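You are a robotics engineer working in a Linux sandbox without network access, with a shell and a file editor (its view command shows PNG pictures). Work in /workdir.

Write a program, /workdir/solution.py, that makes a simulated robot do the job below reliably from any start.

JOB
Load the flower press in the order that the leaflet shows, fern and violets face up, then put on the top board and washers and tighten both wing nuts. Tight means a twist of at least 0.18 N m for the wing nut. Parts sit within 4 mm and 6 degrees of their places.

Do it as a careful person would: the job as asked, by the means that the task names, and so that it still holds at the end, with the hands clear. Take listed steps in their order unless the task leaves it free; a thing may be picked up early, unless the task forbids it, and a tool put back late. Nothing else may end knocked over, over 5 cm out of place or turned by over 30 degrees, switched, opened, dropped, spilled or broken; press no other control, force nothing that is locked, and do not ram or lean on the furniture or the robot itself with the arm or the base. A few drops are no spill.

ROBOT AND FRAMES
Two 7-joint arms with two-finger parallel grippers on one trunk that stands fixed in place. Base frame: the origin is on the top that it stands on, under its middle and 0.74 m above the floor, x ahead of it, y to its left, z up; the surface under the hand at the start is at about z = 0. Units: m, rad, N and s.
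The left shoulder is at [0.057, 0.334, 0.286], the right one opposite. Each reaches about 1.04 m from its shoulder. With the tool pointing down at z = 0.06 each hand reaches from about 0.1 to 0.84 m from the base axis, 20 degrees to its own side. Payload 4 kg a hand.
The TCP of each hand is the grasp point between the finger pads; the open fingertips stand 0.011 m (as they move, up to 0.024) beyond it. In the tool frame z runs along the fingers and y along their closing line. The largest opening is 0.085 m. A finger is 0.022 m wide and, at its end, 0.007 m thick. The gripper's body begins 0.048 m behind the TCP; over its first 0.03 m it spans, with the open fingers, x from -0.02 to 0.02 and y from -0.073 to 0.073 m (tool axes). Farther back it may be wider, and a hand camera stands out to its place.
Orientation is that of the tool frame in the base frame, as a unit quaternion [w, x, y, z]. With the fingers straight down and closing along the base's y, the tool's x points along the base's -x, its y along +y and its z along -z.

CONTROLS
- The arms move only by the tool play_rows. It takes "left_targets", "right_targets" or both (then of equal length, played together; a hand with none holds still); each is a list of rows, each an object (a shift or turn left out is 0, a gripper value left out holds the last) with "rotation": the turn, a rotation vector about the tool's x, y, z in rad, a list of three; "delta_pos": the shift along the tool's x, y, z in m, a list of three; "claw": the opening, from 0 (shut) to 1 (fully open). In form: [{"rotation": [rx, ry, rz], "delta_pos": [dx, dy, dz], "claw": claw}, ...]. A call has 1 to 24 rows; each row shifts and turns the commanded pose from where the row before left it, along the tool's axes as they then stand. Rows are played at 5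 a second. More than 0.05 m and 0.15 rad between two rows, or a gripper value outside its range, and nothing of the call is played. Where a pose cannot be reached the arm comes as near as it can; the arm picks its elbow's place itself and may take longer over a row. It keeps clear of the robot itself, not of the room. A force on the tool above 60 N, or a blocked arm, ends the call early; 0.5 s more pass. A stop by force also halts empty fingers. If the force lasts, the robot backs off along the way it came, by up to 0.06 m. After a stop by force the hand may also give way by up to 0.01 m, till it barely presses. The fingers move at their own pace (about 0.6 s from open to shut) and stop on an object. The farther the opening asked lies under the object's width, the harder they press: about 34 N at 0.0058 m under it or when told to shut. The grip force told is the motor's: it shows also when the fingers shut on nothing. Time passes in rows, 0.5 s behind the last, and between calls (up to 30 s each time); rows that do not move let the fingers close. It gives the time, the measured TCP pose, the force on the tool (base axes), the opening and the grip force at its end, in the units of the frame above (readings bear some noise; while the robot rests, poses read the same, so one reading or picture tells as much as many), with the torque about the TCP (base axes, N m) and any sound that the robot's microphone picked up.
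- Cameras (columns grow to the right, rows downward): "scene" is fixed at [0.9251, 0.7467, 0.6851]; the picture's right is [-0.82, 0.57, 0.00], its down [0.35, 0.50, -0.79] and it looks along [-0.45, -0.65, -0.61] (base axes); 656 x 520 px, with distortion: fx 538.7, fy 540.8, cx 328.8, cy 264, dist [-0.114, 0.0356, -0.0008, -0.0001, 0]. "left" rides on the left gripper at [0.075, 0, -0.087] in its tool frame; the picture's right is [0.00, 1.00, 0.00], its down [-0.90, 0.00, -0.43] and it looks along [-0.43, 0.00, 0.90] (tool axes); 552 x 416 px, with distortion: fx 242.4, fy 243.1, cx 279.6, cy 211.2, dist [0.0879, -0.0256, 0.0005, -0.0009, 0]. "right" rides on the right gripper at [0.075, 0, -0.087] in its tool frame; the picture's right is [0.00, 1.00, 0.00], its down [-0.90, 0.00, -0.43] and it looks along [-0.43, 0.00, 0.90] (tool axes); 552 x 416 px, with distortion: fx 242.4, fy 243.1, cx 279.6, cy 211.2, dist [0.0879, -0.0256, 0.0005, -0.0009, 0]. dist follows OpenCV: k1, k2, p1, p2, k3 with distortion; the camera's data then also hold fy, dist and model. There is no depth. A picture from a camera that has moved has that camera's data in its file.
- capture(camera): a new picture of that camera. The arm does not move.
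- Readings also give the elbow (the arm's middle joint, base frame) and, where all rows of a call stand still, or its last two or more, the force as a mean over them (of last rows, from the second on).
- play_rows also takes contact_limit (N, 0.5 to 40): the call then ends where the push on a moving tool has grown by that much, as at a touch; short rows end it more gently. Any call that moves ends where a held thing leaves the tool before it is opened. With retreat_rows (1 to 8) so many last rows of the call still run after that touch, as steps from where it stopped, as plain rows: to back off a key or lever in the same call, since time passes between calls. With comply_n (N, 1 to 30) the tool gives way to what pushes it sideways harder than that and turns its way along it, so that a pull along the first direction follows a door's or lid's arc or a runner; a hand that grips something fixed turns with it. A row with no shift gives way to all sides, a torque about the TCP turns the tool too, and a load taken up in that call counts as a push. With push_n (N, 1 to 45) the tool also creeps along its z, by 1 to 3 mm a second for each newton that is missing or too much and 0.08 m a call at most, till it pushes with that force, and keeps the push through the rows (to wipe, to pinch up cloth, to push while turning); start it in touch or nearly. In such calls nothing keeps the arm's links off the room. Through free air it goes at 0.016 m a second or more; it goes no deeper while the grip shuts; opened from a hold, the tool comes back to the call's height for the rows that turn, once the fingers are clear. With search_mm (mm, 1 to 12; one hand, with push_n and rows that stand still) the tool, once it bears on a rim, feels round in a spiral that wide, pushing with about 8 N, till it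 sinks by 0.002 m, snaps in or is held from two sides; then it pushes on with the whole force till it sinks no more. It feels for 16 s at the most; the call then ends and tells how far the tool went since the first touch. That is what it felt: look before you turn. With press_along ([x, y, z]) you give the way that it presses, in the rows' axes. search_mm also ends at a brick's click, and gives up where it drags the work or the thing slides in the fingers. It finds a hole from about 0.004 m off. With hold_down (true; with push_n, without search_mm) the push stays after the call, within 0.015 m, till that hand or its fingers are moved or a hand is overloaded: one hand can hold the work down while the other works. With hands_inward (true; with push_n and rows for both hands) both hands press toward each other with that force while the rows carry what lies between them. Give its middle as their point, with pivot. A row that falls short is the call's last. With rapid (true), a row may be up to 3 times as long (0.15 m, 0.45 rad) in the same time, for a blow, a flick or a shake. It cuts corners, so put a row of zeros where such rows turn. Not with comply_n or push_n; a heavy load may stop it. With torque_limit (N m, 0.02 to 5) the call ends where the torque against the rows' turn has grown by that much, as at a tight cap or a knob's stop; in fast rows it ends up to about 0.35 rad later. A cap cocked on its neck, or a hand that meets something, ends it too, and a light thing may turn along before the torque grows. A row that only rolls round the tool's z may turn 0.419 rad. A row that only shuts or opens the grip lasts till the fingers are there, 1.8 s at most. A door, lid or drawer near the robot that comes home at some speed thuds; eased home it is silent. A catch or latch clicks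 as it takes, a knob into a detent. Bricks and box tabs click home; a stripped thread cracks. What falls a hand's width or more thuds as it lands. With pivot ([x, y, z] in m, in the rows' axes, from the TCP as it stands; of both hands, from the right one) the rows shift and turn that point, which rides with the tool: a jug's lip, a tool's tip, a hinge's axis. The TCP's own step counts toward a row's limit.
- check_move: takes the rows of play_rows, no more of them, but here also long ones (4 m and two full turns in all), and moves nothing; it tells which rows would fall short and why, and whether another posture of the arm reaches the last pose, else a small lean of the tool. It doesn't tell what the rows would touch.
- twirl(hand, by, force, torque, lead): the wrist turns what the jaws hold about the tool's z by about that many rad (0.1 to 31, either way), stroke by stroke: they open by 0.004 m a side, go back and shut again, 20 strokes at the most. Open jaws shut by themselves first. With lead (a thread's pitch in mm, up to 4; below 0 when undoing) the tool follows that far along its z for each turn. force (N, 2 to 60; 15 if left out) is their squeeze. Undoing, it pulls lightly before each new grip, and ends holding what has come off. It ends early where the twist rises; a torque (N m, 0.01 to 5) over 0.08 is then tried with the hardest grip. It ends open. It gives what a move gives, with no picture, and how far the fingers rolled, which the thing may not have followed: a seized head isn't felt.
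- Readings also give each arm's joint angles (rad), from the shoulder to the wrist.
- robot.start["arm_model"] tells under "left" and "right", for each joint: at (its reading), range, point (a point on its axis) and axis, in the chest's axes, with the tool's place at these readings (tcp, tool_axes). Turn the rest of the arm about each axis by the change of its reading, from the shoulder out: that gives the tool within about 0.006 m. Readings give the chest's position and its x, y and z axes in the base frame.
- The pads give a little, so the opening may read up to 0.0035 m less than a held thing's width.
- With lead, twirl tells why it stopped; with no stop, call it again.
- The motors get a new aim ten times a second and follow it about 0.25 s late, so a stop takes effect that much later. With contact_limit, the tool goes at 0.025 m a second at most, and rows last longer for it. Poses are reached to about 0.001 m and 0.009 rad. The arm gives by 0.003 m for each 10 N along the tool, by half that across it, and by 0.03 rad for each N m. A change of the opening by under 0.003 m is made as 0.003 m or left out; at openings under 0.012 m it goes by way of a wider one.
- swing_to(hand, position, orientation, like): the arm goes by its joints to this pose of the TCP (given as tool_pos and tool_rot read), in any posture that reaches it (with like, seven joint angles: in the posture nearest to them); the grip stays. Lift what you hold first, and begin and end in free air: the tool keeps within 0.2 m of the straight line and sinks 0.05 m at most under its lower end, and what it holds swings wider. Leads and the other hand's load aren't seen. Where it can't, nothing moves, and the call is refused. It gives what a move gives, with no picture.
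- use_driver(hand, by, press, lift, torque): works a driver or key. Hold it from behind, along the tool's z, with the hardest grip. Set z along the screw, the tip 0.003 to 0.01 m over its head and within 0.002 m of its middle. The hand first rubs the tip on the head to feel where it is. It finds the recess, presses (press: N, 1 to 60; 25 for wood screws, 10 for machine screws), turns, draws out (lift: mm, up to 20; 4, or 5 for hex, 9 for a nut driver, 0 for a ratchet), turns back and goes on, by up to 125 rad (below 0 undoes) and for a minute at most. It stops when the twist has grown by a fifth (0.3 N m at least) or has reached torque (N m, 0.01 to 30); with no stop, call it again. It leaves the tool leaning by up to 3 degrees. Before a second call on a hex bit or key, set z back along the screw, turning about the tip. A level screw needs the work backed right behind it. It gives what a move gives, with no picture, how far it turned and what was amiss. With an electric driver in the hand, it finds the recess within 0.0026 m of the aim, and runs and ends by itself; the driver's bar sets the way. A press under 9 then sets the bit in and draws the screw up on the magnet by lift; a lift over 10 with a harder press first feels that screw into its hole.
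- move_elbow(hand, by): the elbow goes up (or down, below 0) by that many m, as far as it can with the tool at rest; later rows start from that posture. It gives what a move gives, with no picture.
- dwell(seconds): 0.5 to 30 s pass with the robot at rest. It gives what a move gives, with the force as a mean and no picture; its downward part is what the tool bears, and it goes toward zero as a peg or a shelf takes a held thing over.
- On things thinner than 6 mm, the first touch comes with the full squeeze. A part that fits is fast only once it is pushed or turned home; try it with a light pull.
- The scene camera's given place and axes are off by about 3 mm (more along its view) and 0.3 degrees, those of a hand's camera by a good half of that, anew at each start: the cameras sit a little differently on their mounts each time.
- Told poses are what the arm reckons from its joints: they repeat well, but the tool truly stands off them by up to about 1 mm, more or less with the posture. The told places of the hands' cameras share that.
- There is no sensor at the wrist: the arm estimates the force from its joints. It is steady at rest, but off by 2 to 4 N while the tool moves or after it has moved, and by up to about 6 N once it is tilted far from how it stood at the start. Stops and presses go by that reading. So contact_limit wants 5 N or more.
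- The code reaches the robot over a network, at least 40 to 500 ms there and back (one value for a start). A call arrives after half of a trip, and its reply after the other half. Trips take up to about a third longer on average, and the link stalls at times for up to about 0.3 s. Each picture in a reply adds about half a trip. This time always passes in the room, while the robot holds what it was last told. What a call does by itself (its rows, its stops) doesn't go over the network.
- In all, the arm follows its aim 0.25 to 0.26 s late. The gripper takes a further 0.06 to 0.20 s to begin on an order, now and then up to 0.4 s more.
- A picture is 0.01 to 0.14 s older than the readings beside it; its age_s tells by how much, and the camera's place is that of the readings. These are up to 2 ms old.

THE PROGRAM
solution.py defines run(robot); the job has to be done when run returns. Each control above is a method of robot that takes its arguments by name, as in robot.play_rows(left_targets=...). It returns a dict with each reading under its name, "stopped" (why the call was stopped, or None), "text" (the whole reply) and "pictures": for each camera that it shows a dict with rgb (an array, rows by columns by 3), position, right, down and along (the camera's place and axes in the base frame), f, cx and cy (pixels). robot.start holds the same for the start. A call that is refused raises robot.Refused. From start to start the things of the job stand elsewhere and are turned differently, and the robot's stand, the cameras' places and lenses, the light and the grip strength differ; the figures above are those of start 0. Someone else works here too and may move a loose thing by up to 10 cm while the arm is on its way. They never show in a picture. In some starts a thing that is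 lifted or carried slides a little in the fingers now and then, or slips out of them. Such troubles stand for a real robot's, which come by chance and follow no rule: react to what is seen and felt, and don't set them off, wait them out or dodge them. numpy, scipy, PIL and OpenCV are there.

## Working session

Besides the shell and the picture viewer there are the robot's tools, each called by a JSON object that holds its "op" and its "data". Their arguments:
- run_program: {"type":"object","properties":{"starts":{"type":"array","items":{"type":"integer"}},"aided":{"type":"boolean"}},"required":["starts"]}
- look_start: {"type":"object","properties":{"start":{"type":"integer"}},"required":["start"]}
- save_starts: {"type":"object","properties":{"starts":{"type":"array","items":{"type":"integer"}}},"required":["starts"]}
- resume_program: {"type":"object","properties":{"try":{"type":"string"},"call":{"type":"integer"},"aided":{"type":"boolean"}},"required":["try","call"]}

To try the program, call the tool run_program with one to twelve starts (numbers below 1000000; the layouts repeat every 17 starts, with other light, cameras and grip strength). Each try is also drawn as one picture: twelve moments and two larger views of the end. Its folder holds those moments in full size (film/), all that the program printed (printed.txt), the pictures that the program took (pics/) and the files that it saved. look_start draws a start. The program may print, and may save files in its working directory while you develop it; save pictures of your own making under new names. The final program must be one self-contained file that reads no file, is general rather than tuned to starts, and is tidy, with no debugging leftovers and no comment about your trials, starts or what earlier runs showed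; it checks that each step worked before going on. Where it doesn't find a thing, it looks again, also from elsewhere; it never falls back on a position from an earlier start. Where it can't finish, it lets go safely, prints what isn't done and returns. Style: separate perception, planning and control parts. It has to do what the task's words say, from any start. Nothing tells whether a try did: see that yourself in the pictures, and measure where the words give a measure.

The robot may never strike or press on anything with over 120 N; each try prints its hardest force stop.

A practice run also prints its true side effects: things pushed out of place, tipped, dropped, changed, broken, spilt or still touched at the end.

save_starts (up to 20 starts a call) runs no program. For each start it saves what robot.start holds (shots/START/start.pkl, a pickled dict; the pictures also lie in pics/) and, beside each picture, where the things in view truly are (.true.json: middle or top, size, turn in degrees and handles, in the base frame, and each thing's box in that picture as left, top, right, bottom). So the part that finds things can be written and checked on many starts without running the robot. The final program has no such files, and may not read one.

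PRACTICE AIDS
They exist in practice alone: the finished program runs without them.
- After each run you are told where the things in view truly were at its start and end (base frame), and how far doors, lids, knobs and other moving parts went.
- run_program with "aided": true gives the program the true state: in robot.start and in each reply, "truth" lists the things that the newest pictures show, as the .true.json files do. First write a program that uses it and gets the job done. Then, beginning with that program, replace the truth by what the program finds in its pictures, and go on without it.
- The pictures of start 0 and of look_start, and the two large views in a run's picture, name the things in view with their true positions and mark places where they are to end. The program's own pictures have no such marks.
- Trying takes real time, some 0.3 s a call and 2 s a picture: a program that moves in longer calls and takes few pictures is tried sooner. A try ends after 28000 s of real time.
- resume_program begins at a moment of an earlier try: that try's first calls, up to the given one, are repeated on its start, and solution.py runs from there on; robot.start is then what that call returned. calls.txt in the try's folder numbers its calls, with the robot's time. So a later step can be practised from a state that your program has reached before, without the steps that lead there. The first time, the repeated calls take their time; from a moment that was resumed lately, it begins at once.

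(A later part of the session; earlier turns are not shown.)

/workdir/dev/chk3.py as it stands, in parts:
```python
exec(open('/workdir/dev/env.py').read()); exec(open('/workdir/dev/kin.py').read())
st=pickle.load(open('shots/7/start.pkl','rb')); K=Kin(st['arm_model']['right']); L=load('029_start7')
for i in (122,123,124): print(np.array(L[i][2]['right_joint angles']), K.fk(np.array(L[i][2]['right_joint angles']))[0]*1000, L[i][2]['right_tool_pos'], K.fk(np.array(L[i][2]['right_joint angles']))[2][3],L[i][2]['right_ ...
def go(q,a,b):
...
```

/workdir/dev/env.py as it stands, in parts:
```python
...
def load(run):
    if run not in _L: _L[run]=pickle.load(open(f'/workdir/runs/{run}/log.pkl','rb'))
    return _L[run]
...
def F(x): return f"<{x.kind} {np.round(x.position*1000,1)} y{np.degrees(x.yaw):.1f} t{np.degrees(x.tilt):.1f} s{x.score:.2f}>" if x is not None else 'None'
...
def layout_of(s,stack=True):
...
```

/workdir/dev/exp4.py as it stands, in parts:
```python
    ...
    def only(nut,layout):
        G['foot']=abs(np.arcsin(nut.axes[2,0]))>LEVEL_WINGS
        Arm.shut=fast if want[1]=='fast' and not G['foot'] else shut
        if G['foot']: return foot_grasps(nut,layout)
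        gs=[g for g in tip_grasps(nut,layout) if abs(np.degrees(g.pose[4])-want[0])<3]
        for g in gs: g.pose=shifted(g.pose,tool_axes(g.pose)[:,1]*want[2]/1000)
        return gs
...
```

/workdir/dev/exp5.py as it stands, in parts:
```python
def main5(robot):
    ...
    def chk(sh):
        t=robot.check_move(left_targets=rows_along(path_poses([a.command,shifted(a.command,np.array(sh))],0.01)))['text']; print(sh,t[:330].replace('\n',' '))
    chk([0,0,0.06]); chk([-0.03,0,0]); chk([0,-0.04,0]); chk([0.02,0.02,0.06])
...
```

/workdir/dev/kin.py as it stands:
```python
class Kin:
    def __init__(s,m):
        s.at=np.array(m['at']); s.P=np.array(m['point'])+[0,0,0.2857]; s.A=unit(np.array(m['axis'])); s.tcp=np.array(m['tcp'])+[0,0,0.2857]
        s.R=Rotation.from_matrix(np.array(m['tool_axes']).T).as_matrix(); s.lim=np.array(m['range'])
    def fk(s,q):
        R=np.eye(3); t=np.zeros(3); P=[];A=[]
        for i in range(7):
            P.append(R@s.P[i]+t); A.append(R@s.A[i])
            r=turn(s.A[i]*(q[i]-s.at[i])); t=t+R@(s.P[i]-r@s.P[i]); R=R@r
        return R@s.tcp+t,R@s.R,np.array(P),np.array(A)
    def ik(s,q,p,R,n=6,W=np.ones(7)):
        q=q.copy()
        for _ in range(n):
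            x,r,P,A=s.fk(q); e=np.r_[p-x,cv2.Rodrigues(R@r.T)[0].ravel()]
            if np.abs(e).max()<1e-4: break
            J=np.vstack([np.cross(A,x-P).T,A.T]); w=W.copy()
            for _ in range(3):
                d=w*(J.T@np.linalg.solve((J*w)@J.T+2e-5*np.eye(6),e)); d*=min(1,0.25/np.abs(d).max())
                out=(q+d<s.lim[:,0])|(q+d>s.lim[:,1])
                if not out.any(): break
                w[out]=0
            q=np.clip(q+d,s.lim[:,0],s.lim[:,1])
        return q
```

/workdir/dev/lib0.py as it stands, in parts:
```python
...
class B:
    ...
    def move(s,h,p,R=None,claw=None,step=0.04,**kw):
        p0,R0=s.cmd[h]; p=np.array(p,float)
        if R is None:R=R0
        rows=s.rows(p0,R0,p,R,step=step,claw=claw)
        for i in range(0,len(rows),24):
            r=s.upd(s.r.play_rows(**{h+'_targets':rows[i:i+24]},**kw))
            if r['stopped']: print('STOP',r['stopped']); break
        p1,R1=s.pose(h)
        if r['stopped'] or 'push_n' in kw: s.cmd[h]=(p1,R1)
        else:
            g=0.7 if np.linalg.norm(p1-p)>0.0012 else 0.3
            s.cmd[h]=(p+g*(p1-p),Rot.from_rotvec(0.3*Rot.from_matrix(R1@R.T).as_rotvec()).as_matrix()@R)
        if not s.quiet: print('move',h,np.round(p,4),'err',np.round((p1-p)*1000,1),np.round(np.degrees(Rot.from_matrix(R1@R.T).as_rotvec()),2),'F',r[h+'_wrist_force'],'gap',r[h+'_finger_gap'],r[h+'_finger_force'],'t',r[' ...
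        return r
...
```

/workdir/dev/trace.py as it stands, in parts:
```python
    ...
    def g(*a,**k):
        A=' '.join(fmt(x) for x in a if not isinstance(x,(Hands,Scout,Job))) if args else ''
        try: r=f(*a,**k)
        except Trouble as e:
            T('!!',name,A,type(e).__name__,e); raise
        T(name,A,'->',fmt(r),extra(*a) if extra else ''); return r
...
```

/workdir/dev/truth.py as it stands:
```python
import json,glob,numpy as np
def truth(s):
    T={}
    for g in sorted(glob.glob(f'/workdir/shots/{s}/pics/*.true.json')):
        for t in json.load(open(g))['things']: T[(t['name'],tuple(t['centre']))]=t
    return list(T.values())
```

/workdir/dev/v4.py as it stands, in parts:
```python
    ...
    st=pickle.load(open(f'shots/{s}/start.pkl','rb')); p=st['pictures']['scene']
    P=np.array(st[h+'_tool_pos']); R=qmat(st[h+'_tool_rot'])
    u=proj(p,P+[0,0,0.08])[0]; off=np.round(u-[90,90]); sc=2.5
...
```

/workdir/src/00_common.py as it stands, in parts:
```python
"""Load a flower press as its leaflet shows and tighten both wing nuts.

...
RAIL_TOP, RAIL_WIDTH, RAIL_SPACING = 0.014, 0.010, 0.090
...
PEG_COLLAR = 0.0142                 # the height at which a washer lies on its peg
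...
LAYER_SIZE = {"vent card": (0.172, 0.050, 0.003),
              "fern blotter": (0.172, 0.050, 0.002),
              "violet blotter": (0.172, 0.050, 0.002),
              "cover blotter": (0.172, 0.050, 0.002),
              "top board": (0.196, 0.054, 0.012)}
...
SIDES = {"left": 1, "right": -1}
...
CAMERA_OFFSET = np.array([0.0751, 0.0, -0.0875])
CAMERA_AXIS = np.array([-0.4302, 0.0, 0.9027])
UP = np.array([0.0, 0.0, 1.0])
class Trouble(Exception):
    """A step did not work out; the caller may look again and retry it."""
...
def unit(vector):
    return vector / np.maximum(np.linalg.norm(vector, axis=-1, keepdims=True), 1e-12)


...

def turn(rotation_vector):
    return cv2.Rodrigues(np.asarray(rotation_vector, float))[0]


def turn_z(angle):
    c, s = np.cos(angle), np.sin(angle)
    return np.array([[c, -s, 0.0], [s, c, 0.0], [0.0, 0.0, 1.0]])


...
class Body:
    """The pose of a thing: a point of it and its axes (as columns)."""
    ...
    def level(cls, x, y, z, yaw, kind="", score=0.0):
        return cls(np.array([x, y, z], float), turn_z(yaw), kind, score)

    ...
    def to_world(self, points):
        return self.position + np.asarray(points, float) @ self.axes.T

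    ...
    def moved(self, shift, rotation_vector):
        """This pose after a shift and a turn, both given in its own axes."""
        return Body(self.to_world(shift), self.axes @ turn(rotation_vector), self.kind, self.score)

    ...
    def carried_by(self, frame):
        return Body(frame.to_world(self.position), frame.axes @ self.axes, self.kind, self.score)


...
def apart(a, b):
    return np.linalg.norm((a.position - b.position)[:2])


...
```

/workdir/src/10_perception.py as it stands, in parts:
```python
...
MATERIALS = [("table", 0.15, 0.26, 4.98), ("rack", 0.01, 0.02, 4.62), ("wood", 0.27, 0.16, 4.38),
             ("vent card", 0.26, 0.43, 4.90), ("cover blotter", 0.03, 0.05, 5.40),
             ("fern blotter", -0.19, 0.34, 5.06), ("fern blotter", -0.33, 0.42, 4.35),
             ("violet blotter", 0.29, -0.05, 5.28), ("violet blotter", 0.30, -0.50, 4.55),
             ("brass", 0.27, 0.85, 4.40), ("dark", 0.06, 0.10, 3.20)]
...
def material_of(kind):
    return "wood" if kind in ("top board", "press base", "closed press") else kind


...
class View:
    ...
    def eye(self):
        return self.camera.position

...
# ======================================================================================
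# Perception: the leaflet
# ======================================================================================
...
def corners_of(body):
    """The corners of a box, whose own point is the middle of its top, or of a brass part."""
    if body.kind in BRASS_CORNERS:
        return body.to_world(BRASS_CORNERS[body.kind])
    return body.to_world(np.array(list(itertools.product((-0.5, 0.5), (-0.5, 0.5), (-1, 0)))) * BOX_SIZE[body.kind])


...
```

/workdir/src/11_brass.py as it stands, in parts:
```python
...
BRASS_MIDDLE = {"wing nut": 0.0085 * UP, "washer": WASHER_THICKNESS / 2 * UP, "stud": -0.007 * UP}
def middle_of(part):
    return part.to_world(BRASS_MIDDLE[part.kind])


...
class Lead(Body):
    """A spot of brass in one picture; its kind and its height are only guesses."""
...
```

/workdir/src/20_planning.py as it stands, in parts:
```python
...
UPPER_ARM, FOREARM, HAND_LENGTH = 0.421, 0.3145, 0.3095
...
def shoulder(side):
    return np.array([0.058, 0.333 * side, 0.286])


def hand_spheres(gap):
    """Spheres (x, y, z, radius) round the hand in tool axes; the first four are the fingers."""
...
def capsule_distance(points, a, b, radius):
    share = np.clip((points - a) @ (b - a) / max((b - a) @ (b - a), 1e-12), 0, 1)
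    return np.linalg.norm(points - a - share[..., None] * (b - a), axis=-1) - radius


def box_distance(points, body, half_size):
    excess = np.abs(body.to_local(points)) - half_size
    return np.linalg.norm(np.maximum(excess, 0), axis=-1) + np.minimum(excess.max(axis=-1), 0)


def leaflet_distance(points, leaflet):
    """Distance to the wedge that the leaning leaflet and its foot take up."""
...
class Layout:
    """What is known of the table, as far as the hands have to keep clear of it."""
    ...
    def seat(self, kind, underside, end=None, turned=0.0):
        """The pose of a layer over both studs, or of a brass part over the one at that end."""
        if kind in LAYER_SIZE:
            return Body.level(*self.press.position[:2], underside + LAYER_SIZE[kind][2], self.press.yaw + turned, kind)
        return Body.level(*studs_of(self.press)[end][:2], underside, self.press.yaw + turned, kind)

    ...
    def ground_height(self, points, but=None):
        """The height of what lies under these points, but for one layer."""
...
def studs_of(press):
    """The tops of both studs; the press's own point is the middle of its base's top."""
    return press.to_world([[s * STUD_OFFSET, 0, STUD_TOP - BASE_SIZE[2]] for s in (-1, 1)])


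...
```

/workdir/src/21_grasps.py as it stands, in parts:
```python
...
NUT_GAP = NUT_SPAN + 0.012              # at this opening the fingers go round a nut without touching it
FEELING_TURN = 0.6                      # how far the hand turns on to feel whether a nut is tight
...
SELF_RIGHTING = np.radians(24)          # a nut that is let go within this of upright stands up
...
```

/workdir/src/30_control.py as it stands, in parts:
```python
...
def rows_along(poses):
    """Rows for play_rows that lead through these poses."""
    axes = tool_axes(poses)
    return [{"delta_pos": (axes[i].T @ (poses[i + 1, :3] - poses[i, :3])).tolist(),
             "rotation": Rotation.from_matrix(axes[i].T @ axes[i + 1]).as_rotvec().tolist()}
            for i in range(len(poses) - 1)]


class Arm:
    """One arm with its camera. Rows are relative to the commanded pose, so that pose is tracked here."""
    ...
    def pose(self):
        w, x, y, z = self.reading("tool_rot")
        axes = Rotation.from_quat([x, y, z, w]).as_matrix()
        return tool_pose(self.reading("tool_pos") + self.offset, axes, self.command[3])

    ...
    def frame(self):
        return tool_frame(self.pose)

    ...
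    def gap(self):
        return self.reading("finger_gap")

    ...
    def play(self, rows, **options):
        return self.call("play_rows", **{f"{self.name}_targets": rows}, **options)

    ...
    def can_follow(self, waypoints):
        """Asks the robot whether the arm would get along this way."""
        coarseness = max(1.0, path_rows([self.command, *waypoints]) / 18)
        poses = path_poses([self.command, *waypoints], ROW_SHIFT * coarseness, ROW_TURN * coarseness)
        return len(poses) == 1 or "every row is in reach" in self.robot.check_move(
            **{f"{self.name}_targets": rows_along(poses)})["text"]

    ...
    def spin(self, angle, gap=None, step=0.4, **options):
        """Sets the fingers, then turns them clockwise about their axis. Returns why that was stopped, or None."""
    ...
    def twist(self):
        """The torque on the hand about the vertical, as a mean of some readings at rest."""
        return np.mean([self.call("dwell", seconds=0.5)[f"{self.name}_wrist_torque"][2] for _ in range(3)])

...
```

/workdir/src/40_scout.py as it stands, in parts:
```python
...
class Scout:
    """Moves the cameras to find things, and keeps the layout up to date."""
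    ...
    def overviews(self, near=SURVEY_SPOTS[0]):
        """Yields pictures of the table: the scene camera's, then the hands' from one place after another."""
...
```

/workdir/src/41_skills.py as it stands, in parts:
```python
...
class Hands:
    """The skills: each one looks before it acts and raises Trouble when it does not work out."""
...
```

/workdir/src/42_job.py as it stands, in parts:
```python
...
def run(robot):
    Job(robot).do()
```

```bash
cd /workdir && cat > dev/mock.py <<'E'
"""Kinematic stand-in for the robot with true perception: exercises planning only. usage: mock.py layouts seeds [-v]"""
exec(open('/workdir/dev/env.py').read()); exec(open('/workdir/dev/kin.py').read())
import io,contextlib,traceback
V='-v' in sys.argv; W={}
def say(*a):
    if V: print(f"{W['t']:6.1f}",*a)
def P6(p): return f"{p[:3]*1000}{np.degrees(p[3:])}"
class Refused(Exception): pass
class Robot:
    Refused=Refused
    def __init__(s,st):
        s.K={a:Kin(st['arm_model'][a]) for a in SIDES}; s.q={a:np.array(st[a+'_joint angles']) for a in SIDES}
        s.cmd={a:s.K[a].fk(s.q[a])[:2] for a in SIDES}; s.gap={a:0.085 for a in SIDES}; s.grip={a:None for a in SIDES}; s.start=s.reply()
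    def reply(s,stopped=None):
        r=dict(stopped=stopped,text='',time_s=W['t'])
        for a in SIDES:
            x,R,Pt,_=s.K[a].fk(s.q[a]); qq=Rotation.from_matrix(R).as_quat()
            r.update({a+'_tool_pos':x,a+'_tool_rot':[qq[3],*qq[:3]],a+'_finger_gap':s.gap[a],a+'_finger_force':20.*bool(s.grip[a]),a+'_joint angles':s.q[a].tolist(),a+'_elbow':Pt[3],a+'_wrist_torque':[0,0,0.]})
        return r
    def balls(s,a,q):
        x,R,Pt,_=s.K[a].fk(q); h=hand_spheres(s.gap[a]); root=shoulder(SIDES[a]); wr=x-HAND_LENGTH*R[:,2]
        pts=np.vstack([x+h[:,:3]@R.T,np.linspace(wr,Pt[3],8),np.linspace(Pt[3],root,10),np.linspace(root,root*[1,1,0],7)])
        return pts,np.r_[h[:,3],np.full(25,0.046)]
    def run_rows(s,a,rows,real):
        p,R=s.cmd[a]; q=s.q[a]; o='left' if a=='right' else 'right'; op,orad=s.balls(o,s.q[o])
        for i,row in enumerate(rows):
            d=np.array(row.get('delta_pos',[0,0,0.])); r=np.array(row.get('rotation',[0,0,0.]))
            if real:
                W['t']+=0.2
                assert np.linalg.norm(d)<=0.05 and (np.linalg.norm(r)<=0.15 or not d.any() and not r[:2].any() and abs(r[2])<0.419)
                if 'claw' in row and (not s.grip[a] or row['claw']*0.085>s.gap[a]): s.gap[a]=max(row['claw']*0.085,W.get('hub',0))
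            if not d.any() and not r.any(): continue
            n=int(np.ceil(max(np.linalg.norm(d)/0.03,np.linalg.norm(r)/0.1,1e-3))); p0,R0=p,R
            for k in range(1,n+1):
                p,R=p0+R0@d*k/n,R0@turn(r*k/n); q1=s.K[a].ik(q,p,R); x,Rr,*_=s.K[a].fk(q1); why=None
                pts,rad=s.balls(a,q1)
                if np.linalg.norm(x-p)>0.005 or np.linalg.norm(cv2.Rodrigues(R@Rr.T)[0])>0.03: why=f'out of reach {q1}'
                elif (np.linalg.norm(pts[:,None]-op,axis=2)-rad[:,None]-orad).min()<0.008: why='meets the other arm'
                elif (capsule_distance(pts,np.array([-.01,0,0]),np.array([-.1,0,.9]),0.03)-rad).min()<0.005: why='meets the pole'
                if why:
                    if real: s.q[a]=q; s.cmd[a]=s.K[a].fk(q)[:2]
                    return why
                q=q1
                if real:
                    c=(leaflet_distance(pts[:-7],W['leaflet'])-rad[:-7]).min()
                    if c<0.004: W['notes'].add(f'LEAFLET {a} {c*1000:.0f}'[:12]); say('LEAFLET',c,np.argmin(leaflet_distance(pts[:-7],W['leaflet'])-rad[:-7]),x)
                    W['ymax']=max(W['ymax'],(np.abs(pts[:,1])+rad)[pts[:,2]-rad<0.28].max())
                    if abs(q[0])>2.2 and abs(q[2])>2.2: W['notes'].add('flip'+a[0])
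            if real and s.grip[a] and W['slip'] and x[2]>0.1 and W['rng'].random()<W['slip'] and np.hypot(x[0]-0.45,x[1])<0.35 and not all(s.grip.values()):
                s.q[a]=q; s.cmd[a]=(p,R); drop(s,a); return 'the held thing left the tool'
        if real: s.q[a]=q; s.cmd[a]=(p,R)
    def play_rows(s,**k):
        a='left' if 'left_targets' in k else 'right'; W['t']+=0.8; assert 0<len(k[a+'_targets'])<=24
        why=s.run_rows(a,k[a+'_targets'],True)
        if why: say('   STOP',a,why)
        return s.reply(why)
    def check_move(s,**k):
        a='left' if 'left_targets' in k else 'right'; W['t']+=0.3; rows=k[a+'_targets']; assert len(rows)<=24; W['checks']+=1
        if sum(np.linalg.norm(r['delta_pos']) for r in rows)>4 or sum(np.linalg.norm(r['rotation']) for r in rows)>4*np.pi: raise Refused('too long')
        why=s.run_rows(a,rows,False)
        if why: say('   check',a,why)
        return dict(text=why or 'every row is in reach')
    def move_elbow(s,hand,by):
        K=s.K[hand]; q=s.q[hand]; z0=K.fk(q)[2][3,2]; W['t']+=2
        for _ in range(60):
            x,R,Pt,A=K.fk(q); n=np.linalg.svd(np.vstack([np.cross(A,x-Pt).T,A.T]))[2][-1]
            c=max((K.ik(np.clip(q+sg*0.06*n,*K.lim.T),*s.cmd[hand]) for sg in (1,-1)),key=lambda c:K.fk(c)[2][3,2])
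            if K.fk(c)[2][3,2]<=Pt[3,2]+1e-5 or Pt[3,2]>z0+by: break
            q=c
        s.q[hand]=q; say('   elbow',hand,by,q); return s.reply()
    def swing_to(s,hand,position,orientation,like):
        w,*v=orientation; s.cmd[hand]=(np.array(position),Rotation.from_quat([*v,w]).as_matrix()); old=s.q[hand]
        s.q[hand]=s.K[hand].ik(np.array(like),*s.cmd[hand],60); W['t']+=3; say('   swing',hand,old,s.q[hand]); W['swings']+=1; return s.reply()
    def dwell(s,seconds): W['t']+=seconds+0.3; return s.reply()
    def capture(s,camera): W['t']+=0.6; return dict(pictures={camera:camera})
class View:
    def __init__(s,cam):
        s.tool=None; s.eye=np.array([0.92,0.75,0.68]); s.along=unit(np.array([-.45,-.65,-.61]))
        if cam!='scene':
            s.tool=Body(*W['robot'].K[cam].fk(W['robot'].q[cam])[:2]); s.eye=s.tool.to_world(CAMERA_OFFSET); s.along=s.tool.axes@CAMERA_AXIS
    def behind(s,*a): return s
    def shows(s,p): return unit(p-s.eye)@s.along>0.75
def cp(b,score=1.0): return Body(b.position.copy(),b.axes.copy(),b.kind,score)
def lay(t,flat=False):
    L=Layout(press=W['press'],racks=W['racks'],stack=W['stack'])
    if t.kind=='wing nut' and (t.tilt>SELF_RIGHTING or flat):
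        t.axes=Rotation.from_euler('ZXY',[np.arctan2(t.axes[1,0],t.axes[0,0]),np.pi/2*(1 if np.cross(t.axes[:,0],t.axes[:,2])[2]<0 else -1),0]).as_matrix()
    else: t.axes=turn_z(t.yaw)
    c=corners_of(t); h=L.ground_height(c if t.kind not in LAYER_SIZE else t.to_world([(x,y,0) for x in np.linspace(-.08,.08,30) for y in (-.02,0,.02)]))
    t.position=t.position+(h.max()-c[:,2].min())*UP
def drop(r,a):
    t=r.grip[a]; r.grip[a]=None; x,R=r.cmd[a]; rng=W['rng']
    for k in range(100):
        t.position=x+rng.normal(0,0.03+0.001*k,3); t.axes=turn_z(rng.uniform(0,7)); big=t.kind in LAYER_SIZE
        pts=corners_of(t)*[1,1,0]
        if leaflet_distance(pts,W['leaflet']).min()>0.015 and box_distance(np.linspace(pts[0],pts[-1],9),W['press'],[.098,.038,.05]).min()>0.03*big+0.012 and all(apart(t,o)>0.07 for o in W['loose']): break
    lay(t,rng.random()<0.7); W['loose'].append(t); say('DROP',F(t)); W['notes'].add('drop')
def nearest(p,kinds,d=0.14):
    c=[t for t in W['loose'] if t.kind in kinds and np.linalg.norm((t.position-p)[:2])<d]
    return min(c,key=lambda t:np.linalg.norm(t.position-p)) if c else None
def seen(p,kinds,d=0.14): t=nearest(p,kinds,d); return t and cp(t)
def look(s): s.robot.capture(s.name); return View(s.name)
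Arm.look=look
def survey(s):
    next(s.overviews()); L=s.layout; L.press=cp(W['press']); L.leaflet=W['leaflet']; L.racks=[cp(r) for r in W['racks']]; L.floor=0; L.layers[:]=[cp(t) for t in W['loose'] if t.kind in LAYER_SIZE]
    return ['vent card','fern blotter','cover blotter','vent card','violet blotter','cover blotter','vent card','top board']
Scout.survey=survey
def recognise_box(views,leaflet,guess,*a): return cp(W['press']) if guess.kind=='press base' else seen(guess.position,[guess.kind])
def fit_mount(*a): return np.full(6,1e-9)
def fit_box(v,g,*a,**k): return cp(g)
def shows_its_print(*a): return True
def find_boxes(view,leaflet,kind,*a): return [cp(t) for t in W['loose'] if t.kind==kind and view.shows(t.position)]
def find_fallen(v,l,g): return seen(g.position,[g.kind])
def fit_brass(v,p): return seen(p,BRASS_MIDDLE)
Scout.measure_press=lambda s,v: True
Scout.pinpoint_stud=lambda *a: None
def note_stacked(s,v,kind):
    ok=len(W['stack'])>len(s.layout.stack); s.layout.stack+=[kind]*ok; return ok
Scout.note_stacked=note_stacked
Scout.brass_spots=lambda s,v,h=0: [Lead(middle_of(t)-BRASS_MIDDLE[t.kind],np.eye(3),t.kind,1.0) for t in W['loose'] if t.kind in BRASS_MIDDLE and v.shows(t.position)]
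Hands.watch_held=lambda s,a:(a.look(),0.0)
Hands.has_gone_on=lambda *a: True
def seen_on_stud(s,views,kind,end):
    if (kind,end) in W['fitted']: return s.layout.seat(kind,s.layout.stack_top+(kind!='washer')*(0.002 if end in W['tight'] else 0.008),end,W['rng'].uniform(0,3))
Hands.seen_on_stud=seen_on_stud
def shut(s,width,**k):
    r=s.robot; W['t']+=3; t=r.grip[s.other.name] or nearest(s.frame.to_world([0,0,0.02]),[k for k in [*LAYER_SIZE,*BRASS_MIDDLE] if (k in LAYER_SIZE)==(width>0.04)],0.09)
    if t in W['loose']: W['loose'].remove(t)
    r.grip[s.name]=t; r.gap[s.name]=width if t else 0; s.readings.update(r.reply()); say('shut',s.name,F(t),P6(s.pose),r.q[s.name])
    if k: W['notes'].add('feel')
Arm.shut=shut
_let=Arm.let_go
def let_go(s,*a):
    r=s.robot; t=r.grip[s.name]; r.grip[s.name]=None
    if t and s.held and not r.grip[s.other.name]:
        b=s.held.carried_by(s.frame); t.position,t.axes=b.position,b.axes; ends=[e for e in (0,1) if np.linalg.norm((studs_of(W['press'])[e]-b.position)[:2])<0.004]
        if t.kind in LAYER_SIZE and apart(t,W['press'])<0.004: W['stack'].append(t.kind)
        elif t.kind not in LAYER_SIZE and ends: W['fitted'].append((t.kind,ends[0]))
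        else: lay(t); W['loose'].append(t)
        say('let go',s.name,F(t),P6(s.pose))
    _let(s,*a)
Arm.let_go=let_go
def turn_tight(s,first):
    last=s.command[3]-first; W['hub']=0.0137
    for k in range(3):
        if k and s.spin(-np.pi,NUT_GAP) or s.spin(s.command[3]-last+FEELING_TURN*(k==2),0.0): W['hub']=0; raise Trouble('stroke stopped')
    W['hub']=0; W['t']+=90; W['tight'].append(int(np.argmin(np.linalg.norm(studs_of(W['press'])-s.pose[:3],axis=1)))); say('tight',s.name)
Arm.turn_tight=turn_tight
_begin=begin
def begin(*a,**k):
    who=sys._getframe(1).f_code.co_name
    try: o=_begin(*a,**k)
    except NoWay: say('!! begin',who); W['notes'].add('NoWay:'+who); raise
    say('begin',who,o.arm.name,P6(o.free[0]),f'c{o.cost:.0f}',o.arm.robot.q[o.arm.name]); return o
def trial(s,seed):
    rng=np.random.default_rng(100*s+seed); st=pickle.load(open(f'/workdir/shots/{s+17*(seed%2)}/start.pkl','rb')); T=truth(s); W.clear()
    W.update(t=0.,rng=rng,notes=set(),stack=[],fitted=[],tight=[],loose=[],checks=0,swings=0,ymax=0,slip=0.02*(seed>=100))
    L=LAYS[s]; W.update(press=cp(L.press),racks=L.racks,leaflet=L.leaflet)
    if seed: W['press']=W['press'].moved([*rng.normal(0,0.004,2),0],[0,0,rng.normal(0,0.04)])
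    for t in T:
        c=np.array(t['centre']); y=np.radians(t['yaw'])
        if t['name'] in LAYER_SIZE: W['loose'].append(Body.level(*c[:2],RAIL_TOP+LAYER_SIZE[t['name']][2],y,t['name']))
        elif t['name']=='washer': W['loose'].append(Body.level(*c[:2],PEG_COLLAR,0,'washer'))
        elif t['name']=='wing nut':
            b=Body.level(*c[:2],0.006,y+(c[2]<0.0155)*(rng.uniform(0,7) if seed else 0),'wing nut'); lay(b,c[2]<0.0155); W['loose'].append(b)
    r=W['robot']=Robot(st); out=io.StringIO(); t0=time.process_time()
    with contextlib.redirect_stdout(sys.stdout if V else out):
        try: run(r)
        except Exception: traceback.print_exc(file=sys.stdout)
    lines=out.getvalue().strip().split('\n'); ok=len(set(W['tight']))==2
    print(s,seed,'ok ' if ok else 'BAD',f"t{W['t']:.0f} cpu{time.process_time()-t0:.0f} chk{W['checks']} sw{W['swings']} y{W['ymax']:.2f}",sorted(W['notes']),[l[:60] for l in dict.fromkeys(lines) if not l.startswith(('Done','Giving')) and 'slipped' not in l][-4:],flush=True)
try: LAYS={k:Layout(press=Body(*a),leaflet=Body(*b),racks=[Body(*r) for r in c]) for k,(a,b,c) in pickle.load(open('/workdir/dev/lays.pkl','rb')).items()}
except FileNotFoundError:
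    MV=View; exec(open('/workdir/src/10_perception.py').read().split('# Perception: the leaflet')[0]); u=lambda b:(b.position,b.axes,b.kind)
    pickle.dump({s:(u(L.press),u(L.leaflet),[u(r) for r in L.racks]) for s in range(17) for L in [layout_of(s)]},open('/workdir/dev/lays.pkl','wb')); sys.exit()
for seed in eval(sys.argv[2]):
    for s in eval(sys.argv[1]): trial(s,seed)
E
export OMP_NUM_THREADS=1 OPENBLAS_NUM_THREADS=1; python3 dev/mock.py; time python3 dev/mock.py [1] [0] -v | tail -40
```

```text
 540.0    check left out of reach [ 3.05 -0.99  1.72  1.    1.    1.47 -0.03]
 540.3    check left out of reach [ 3.05 -1.1   1.42  0.95  1.25  1.6  -0.01]
 540.6    check left out of reach [ 3.05 -1.04  1.62  1.01  1.11  1.49 -0.1 ]
 540.9    check left out of reach [ 3.05 -0.89  1.62  1.35  1.06  1.45 -0.7 ]
 541.2    check left out of reach [ 3.05 -0.89  1.62  1.35  1.06  1.45 -0.7 ]
 541.5    check left out of reach [ 3.05 -0.78  1.83  1.34  0.78  1.29 -0.13]
 541.8    check left out of reach [ 3.05 -1.01  1.69  0.97  1.    1.49  0.08]
 542.1    check left out of reach [ 3.05 -1.01  1.69  0.97  1.    1.49  0.08]
 542.4    check left out of reach [ 3.05 -1.01  1.69  0.97  1.    1.49  0.08]
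 542.7    check left out of reach [ 3.05 -1.11  1.41  0.94  1.25  1.61  0.06]
 543.0    check left out of reach [ 3.05 -1.11  1.41  0.94  1.25  1.61  0.06]
 543.3    check left out of reach [ 3.05 -0.9   1.64  1.31  0.86  1.43  0.23]
 543.6    check left out of reach [ 3.05 -1.13  1.41  0.96  1.24  1.64  0.12]
 543.9    check left out of reach [ 3.05 -1.12  1.4   0.92  1.24  1.62  0.14]
 544.2    check left out of reach [ 3.05 -1.01  1.69  0.97  1.    1.49  0.08]
 544.5    check left out of reach [ 3.05 -0.98  1.8   0.93  0.86  1.44  0.34]
 544.8    check left out of reach [ 3.05 -1.02  1.45  1.25  1.06  1.67  0.11]
 547.1 begin view_of left [435.61  24.93 288.83][120.    25.21   0.  ] c3 [ 2.69 -0.39  1.86  1.84  0.35  0.77  0.11]
 550.4 begin view_of left [220.35 284.76 287.39][120.    11.46   0.  ] c2 [ 1.42 -0.73  0.56  2.26  0.35  1.33  0.06]
 553.0    elbow left 0.05751620368631894 [ 0.54 -0.48  0.31  2.26  0.    1.2   0.79]
 555.3 begin view_of left [185.61  24.93 288.83][120.    25.21   0.  ] c3 [ 0.54 -0.24 -0.55  2.19 -0.15  0.73  0.04]
 563.1 begin view_of right [ 675.07 -334.39  288.83][210.    25.21   0.  ] c3 [ 0.41  0.64  1.    1.37 -0.95  1.24  1.2 ]
 565.8 begin view_of right [ 470.35 -284.76  287.39][240.    11.46   0.  ] c2 [ 0.8   0.29  1.07  1.74 -0.48  1.23  1.45]
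 569.1 begin view_of right [ 220.35 -284.76  287.39][240.    11.46   0.  ] c2 [ 0.93 -0.56  0.46  2.26  0.15  1.22  0.5 ]
Trouble: the next part is nowhere to be seen or out of reach.
 573.2 begin view_press right [450. -20. 115.][270.   0.   0.] c0 [ 0.93  0.67  0.41  1.61 -0.31  0.93  1.17]
 582.4 begin examine_layer right [ 397.91 -268.16  187.97][311.    11.46   0.  ] c0 [ 0.47  0.34  0.57  1.93 -0.36  1.09  2.56]
 585.3 !! begin take_layer
 588.0 begin view_of right [ 220.35 -313.54  288.83][270.    25.21   0.  ] c3 [ 0.4  -0.35  0.73  2.22 -0.19  1.32  1.92]
 590.7 begin view_of right [ 429.65 -284.76  287.39][300.    11.46   0.  ] c2 [ 0.53  0.28  0.73  1.68 -0.34  1.4   2.37]
 594.0 begin view_of right [214.39 -24.93 288.83][300.    25.21   0.  ] c3 [ 1.08  0.01  0.38  2.01 -0.5   1.09  1.62]
 596.7 begin view_of right [414.76  20.35 287.39][330.    11.46   0.  ] c2 [ 0.89  0.53  0.4   1.25 -0.38  1.5   2.14]
 601.6 begin view_of right [ 675.07 -334.39  288.83][210.    25.21   0.  ] c3 [ 0.36  0.6   0.88  1.36 -0.87  1.18  1.16]
 604.7 begin view_of right [685.61 -24.93 288.83][240.    25.21   0.  ] c3 [ 0.63  0.78  0.72  0.97 -0.86  1.31  1.05]
 609.0 begin view_of right [214.39 295.07 288.83][300.    25.21   0.  ] c3 [ 1.39  0.65  0.46  1.14 -0.69  1.24  1.22]
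 612.3 begin view_of right [435.61 295.07 288.83][240.    25.21   0.  ] c3 [ 1.34  0.81  0.79  0.94 -0.69  1.15  0.35]
 621.5 begin view_of left [675.07 334.39 288.83][150.    25.21   0.  ] c3 [-0.    0.51  0.23  1.35 -0.47  1.    0.91]
Trouble: the next part is nowhere to be seen or out of reach.
Giving up, as a step failed 7 times. Not done: loading the layers and the top board, finding the washers and the wing nuts, putting on the washers, putting on the wing nuts, tightening the wing nuts.
1 0 BAD t625 cpu9 chk182 sw0 y0.55 ['NoWay:take_layer', 'flipl', 'flipr'] ['']
real	0m9.860s
user	0m9.726s
sys	0m0.039s
```

```bash
cd /workdir && export OMP_NUM_THREADS=1 OPENBLAS_NUM_THREADS=1; python3 dev/mock.py [1] [0] -v | head -40
```

```text
  17.5 begin calibrate left [450. -20. 115.][90.  0.  0.] c-30 [ 0.46  0.75 -0.47  1.49  0.38  0.99  0.55]
  32.8 begin calibrate right [450. -20. 115.][270.   0.   0.] c-30 [ 0.22  0.79 -0.77  1.58  0.62  1.02  0.4 ]
  39.7 !! begin take_layer
  42.2 begin take_layer right [ 581.  -289.   115.5][86.  0. -0.] c0 [ 0.12  0.69  0.07  1.51 -0.06  0.94 -1.67]
  49.8 shut right <vent card [ 581. -289.   17.] y86.0 t0.0 s0.00> [ 580.98 -289.     30.5 ][-274.    0.   -0.] [ 0.11  0.82  0.06  1.57 -0.07  0.75 -1.66]
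  54.7 begin carry_to_press right [374.9 -20.  150. ][180.   0.   0.] c0 [ 0.5   0.53 -0.4   1.75  0.25  0.91 -1.  ]
  65.2 let go right <vent card [450.  -20.   28.5] y90.0 t0.0 s0.00> [449.99 -20.01  42.  ][-270.    0.   -0.]
  71.3 begin take_layer right [416.  221.  115.5][87.  0. -0.] c0 [ 1.02  1.    0.08  0.86 -0.07  1.29 -2.59]
  78.9 shut right <fern blotter [416. 221.  16.] y87.0 t0.0 s0.00> [415.99 220.99  30.5 ][-273.    0.    0.] [ 1.02  1.09  0.07  0.94 -0.07  1.11 -2.58]
  83.8 begin carry_to_press right [374.9 -20.  150. ][180.   0.   0.] c0 [ 0.52  0.52 -0.37  1.75  0.23  0.91 -0.99]
  94.1 let go right <fern blotter [450.  -20.   30.4] y90.0 t0.0 s0.00> [449.99 -20.02  44.9 ][-270.    0.    0.]
 100.2 begin take_layer right [ 417.  -278.   115.5][86.  0. -0.] c0 [ 0.22  0.41  0.1   2.07 -0.06  0.67 -1.72]
 107.8 shut right <cover blotter [ 417. -278.   16.] y86.0 t0.0 s0.00> [ 416.97 -278.01   30.51][-274.    0.   -0.] [ 0.19  0.61  0.07  2.14 -0.1   0.39 -1.68]
 112.7 begin carry_to_press right [374.9 -20.  150. ][180.   0.   0.] c0 [ 0.53  0.52 -0.36  1.75  0.22  0.91 -0.98]
 122.8 let go right <cover blotter [450.  -20.   32.3] y90.0 t0.0 s0.00> [449.99 -20.01  46.8 ][-270.    0.    0.]
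 134.0 begin take_layer left [498.  216.  115.5][-93.   0.  -0.] c0 [ 0.63  0.61  0.56  1.78 -0.41  0.87 -1.4 ]
 141.6 shut left <vent card [498. 216.  17.] y87.0 t0.0 s0.00> [497.98 216.02  30.5 ][267.   0.   0.] [ 0.56  0.76  0.46  1.84 -0.52  0.66 -1.3 ]
 146.3 begin carry_to_press left [374.9 -20.  150. ][180.   0.   0.] c0 [ 0.94  0.54  0.16  1.67 -0.1   0.94 -0.74]
 156.4 let go left <vent card [450.  -20.   35.2] y90.0 t0.0 s0.00> [450.   -19.98  48.7 ][270.   0.   0.]
 167.6 begin take_layer right [ 499.  -283.   115.5][86.  0. -0.] c0 [ 0.31  0.55  0.3   1.81 -0.21  0.81 -1.54]
 175.2 shut right <violet blotter [ 499. -283.   16.] y86.0 t0.0 s0.00> [ 498.98 -283.01   30.5 ][-274.    0.   -0.] [ 0.26  0.71  0.24  1.88 -0.28  0.58 -1.49]
 180.1 begin carry_to_press right [374.9 -20.  150. ][180.   0.   0.] c0 [ 0.67  0.5  -0.16  1.76  0.1   0.89 -0.86]
 190.0 let go right <violet blotter [450.  -20.   37.1] y90.0 t0.0 s0.00> [450.   -20.02  51.6 ][-270.    0.   -0.]
 201.4 begin take_layer left [580.  212.  115.5][-93.   0.  -0.] c0 [ 0.65  0.81  0.76  1.49 -0.6   1.09 -1.27]
 209.0 shut left <cover blotter [580. 212.  16.] y87.0 t0.0 s0.00> [579.98 212.01  30.5 ][267.   0.   0.] [ 0.61  0.93  0.69  1.55 -0.69  0.92 -1.21]
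 213.7 begin carry_to_press left [374.9 -20.  150. ][180.   0.   0.] c0 [ 1.11  0.56  0.42  1.67 -0.27  0.96 -0.6 ]
 223.4 let go left <cover blotter [450. -20.  39.] y90.0 t0.0 s0.00> [450.   -19.98  53.5 ][270.   0.   0.]
 240.2 begin examine_layer right [ 397.91 -268.16  187.97][311.    11.46   0.  ] c0 [ 0.21  0.32  0.22  1.93 -0.25  1.05  2.43]
 243.1 !! begin take_layer
 245.8 begin view_of right [409.3  -19.99 287.39][ 0.   11.46  0.  ] c2 [ 0.6   0.52 -0.07  1.25 -0.09  1.53  2.48]
 248.5 begin view_of right [228.79   0.   288.83][ 0.   25.21  0.  ] c3 [ 0.71  0.38 -0.16  1.55 -0.27  1.51  2.32]
 253.2 begin view_of right [685.61 -24.93 288.83][240.    25.21   0.  ] c3 [ 0.49  0.73  0.39  0.96 -0.61  1.21  0.95]
 256.5 begin view_of right [ 470.35 -284.76  287.39][240.    11.46   0.  ] c2 [ 0.4   0.21  0.52  1.73 -0.31  1.16  1.27]
 260.8 begin view_of right [435.61 295.07 288.83][240.    25.21   0.  ] c3 [ 1.16  0.75  0.34  0.93 -0.3   1.06  0.17]
 265.5 begin view_of right [ 220.35 -284.76  287.39][240.    11.46   0.  ] c2 [ 1.09 -0.61  0.51  2.26  0.21  1.24  0.36]
 269.6 begin view_of right [ 671.21 -320.    288.83][180.    25.21   0.  ] c3 [ 2.65 -0.53  2.39  1.46  0.52  0.88 -0.37]
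 270.5    check right out of reach [ 3.02 -0.61  1.73  1.7   0.65  0.87 -0.02]
 270.8    check right out of reach [ 3.05 -0.75  1.73  1.4   0.76  1.5  -0.32]
 271.1    check right out of reach [ 3.05 -0.87  1.4   1.26  0.95  1.82 -0.43]
 271.4    check right out of reach [ 3.04 -0.97  1.64  1.08  1.02  1.69 -0.2 ]Traceback (most recent call last):
  File "/workdir/dev/mock.py", line 177, in <module>
    for s in eval(sys.argv[1]): trial(s,seed)
                                ~~~~~^^^^^^^^
  File "/workdir/dev/mock.py", line 171, in trial
    print(s,seed,'ok ' if ok else 'BAD',f"t{W['t']:.0f} cpu{time.process_time()-t0:.0f} chk{W['checks']} sw{W['swings']} y{W['ymax']:.2f}",sorted(W['notes']),[l[:60] for l in dict.fromkeys(lines) if not l.startswith(('Done','Giving')) and 'slipped' not in l][-4:],flush=True)
    ~~~~~^^^^^^^^^^^^^^^^^^^^^^^^^^^^^^^^^^^^^^^^^^^^^^^^^^^^^^^^^^^^^^^^^^^^^^^^^^^^^^^^^^^^^^^^^^^^^^^^^^^^^^^^^^^^^^^^^^^^^^^^^^^^^^^^^^^^^^^^^^^^^^^^^^^^^^^^^^^^^^^^^^^^^^^^^^^^^^^^^^^^^^^^^^^^^^^^^^^^^^^^^^^^^^^^^^^^^^^^^^^^^^^^^^^^^^^^^^^^^^^^^^^^^^^^^^^^^^^^^^^^^^^^^^
BrokenPipeError: [Errno 32] Broken pipe
Exception ignored on flushing sys.stdout:
BrokenPipeError: [Errno 32] Broken pipe
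```

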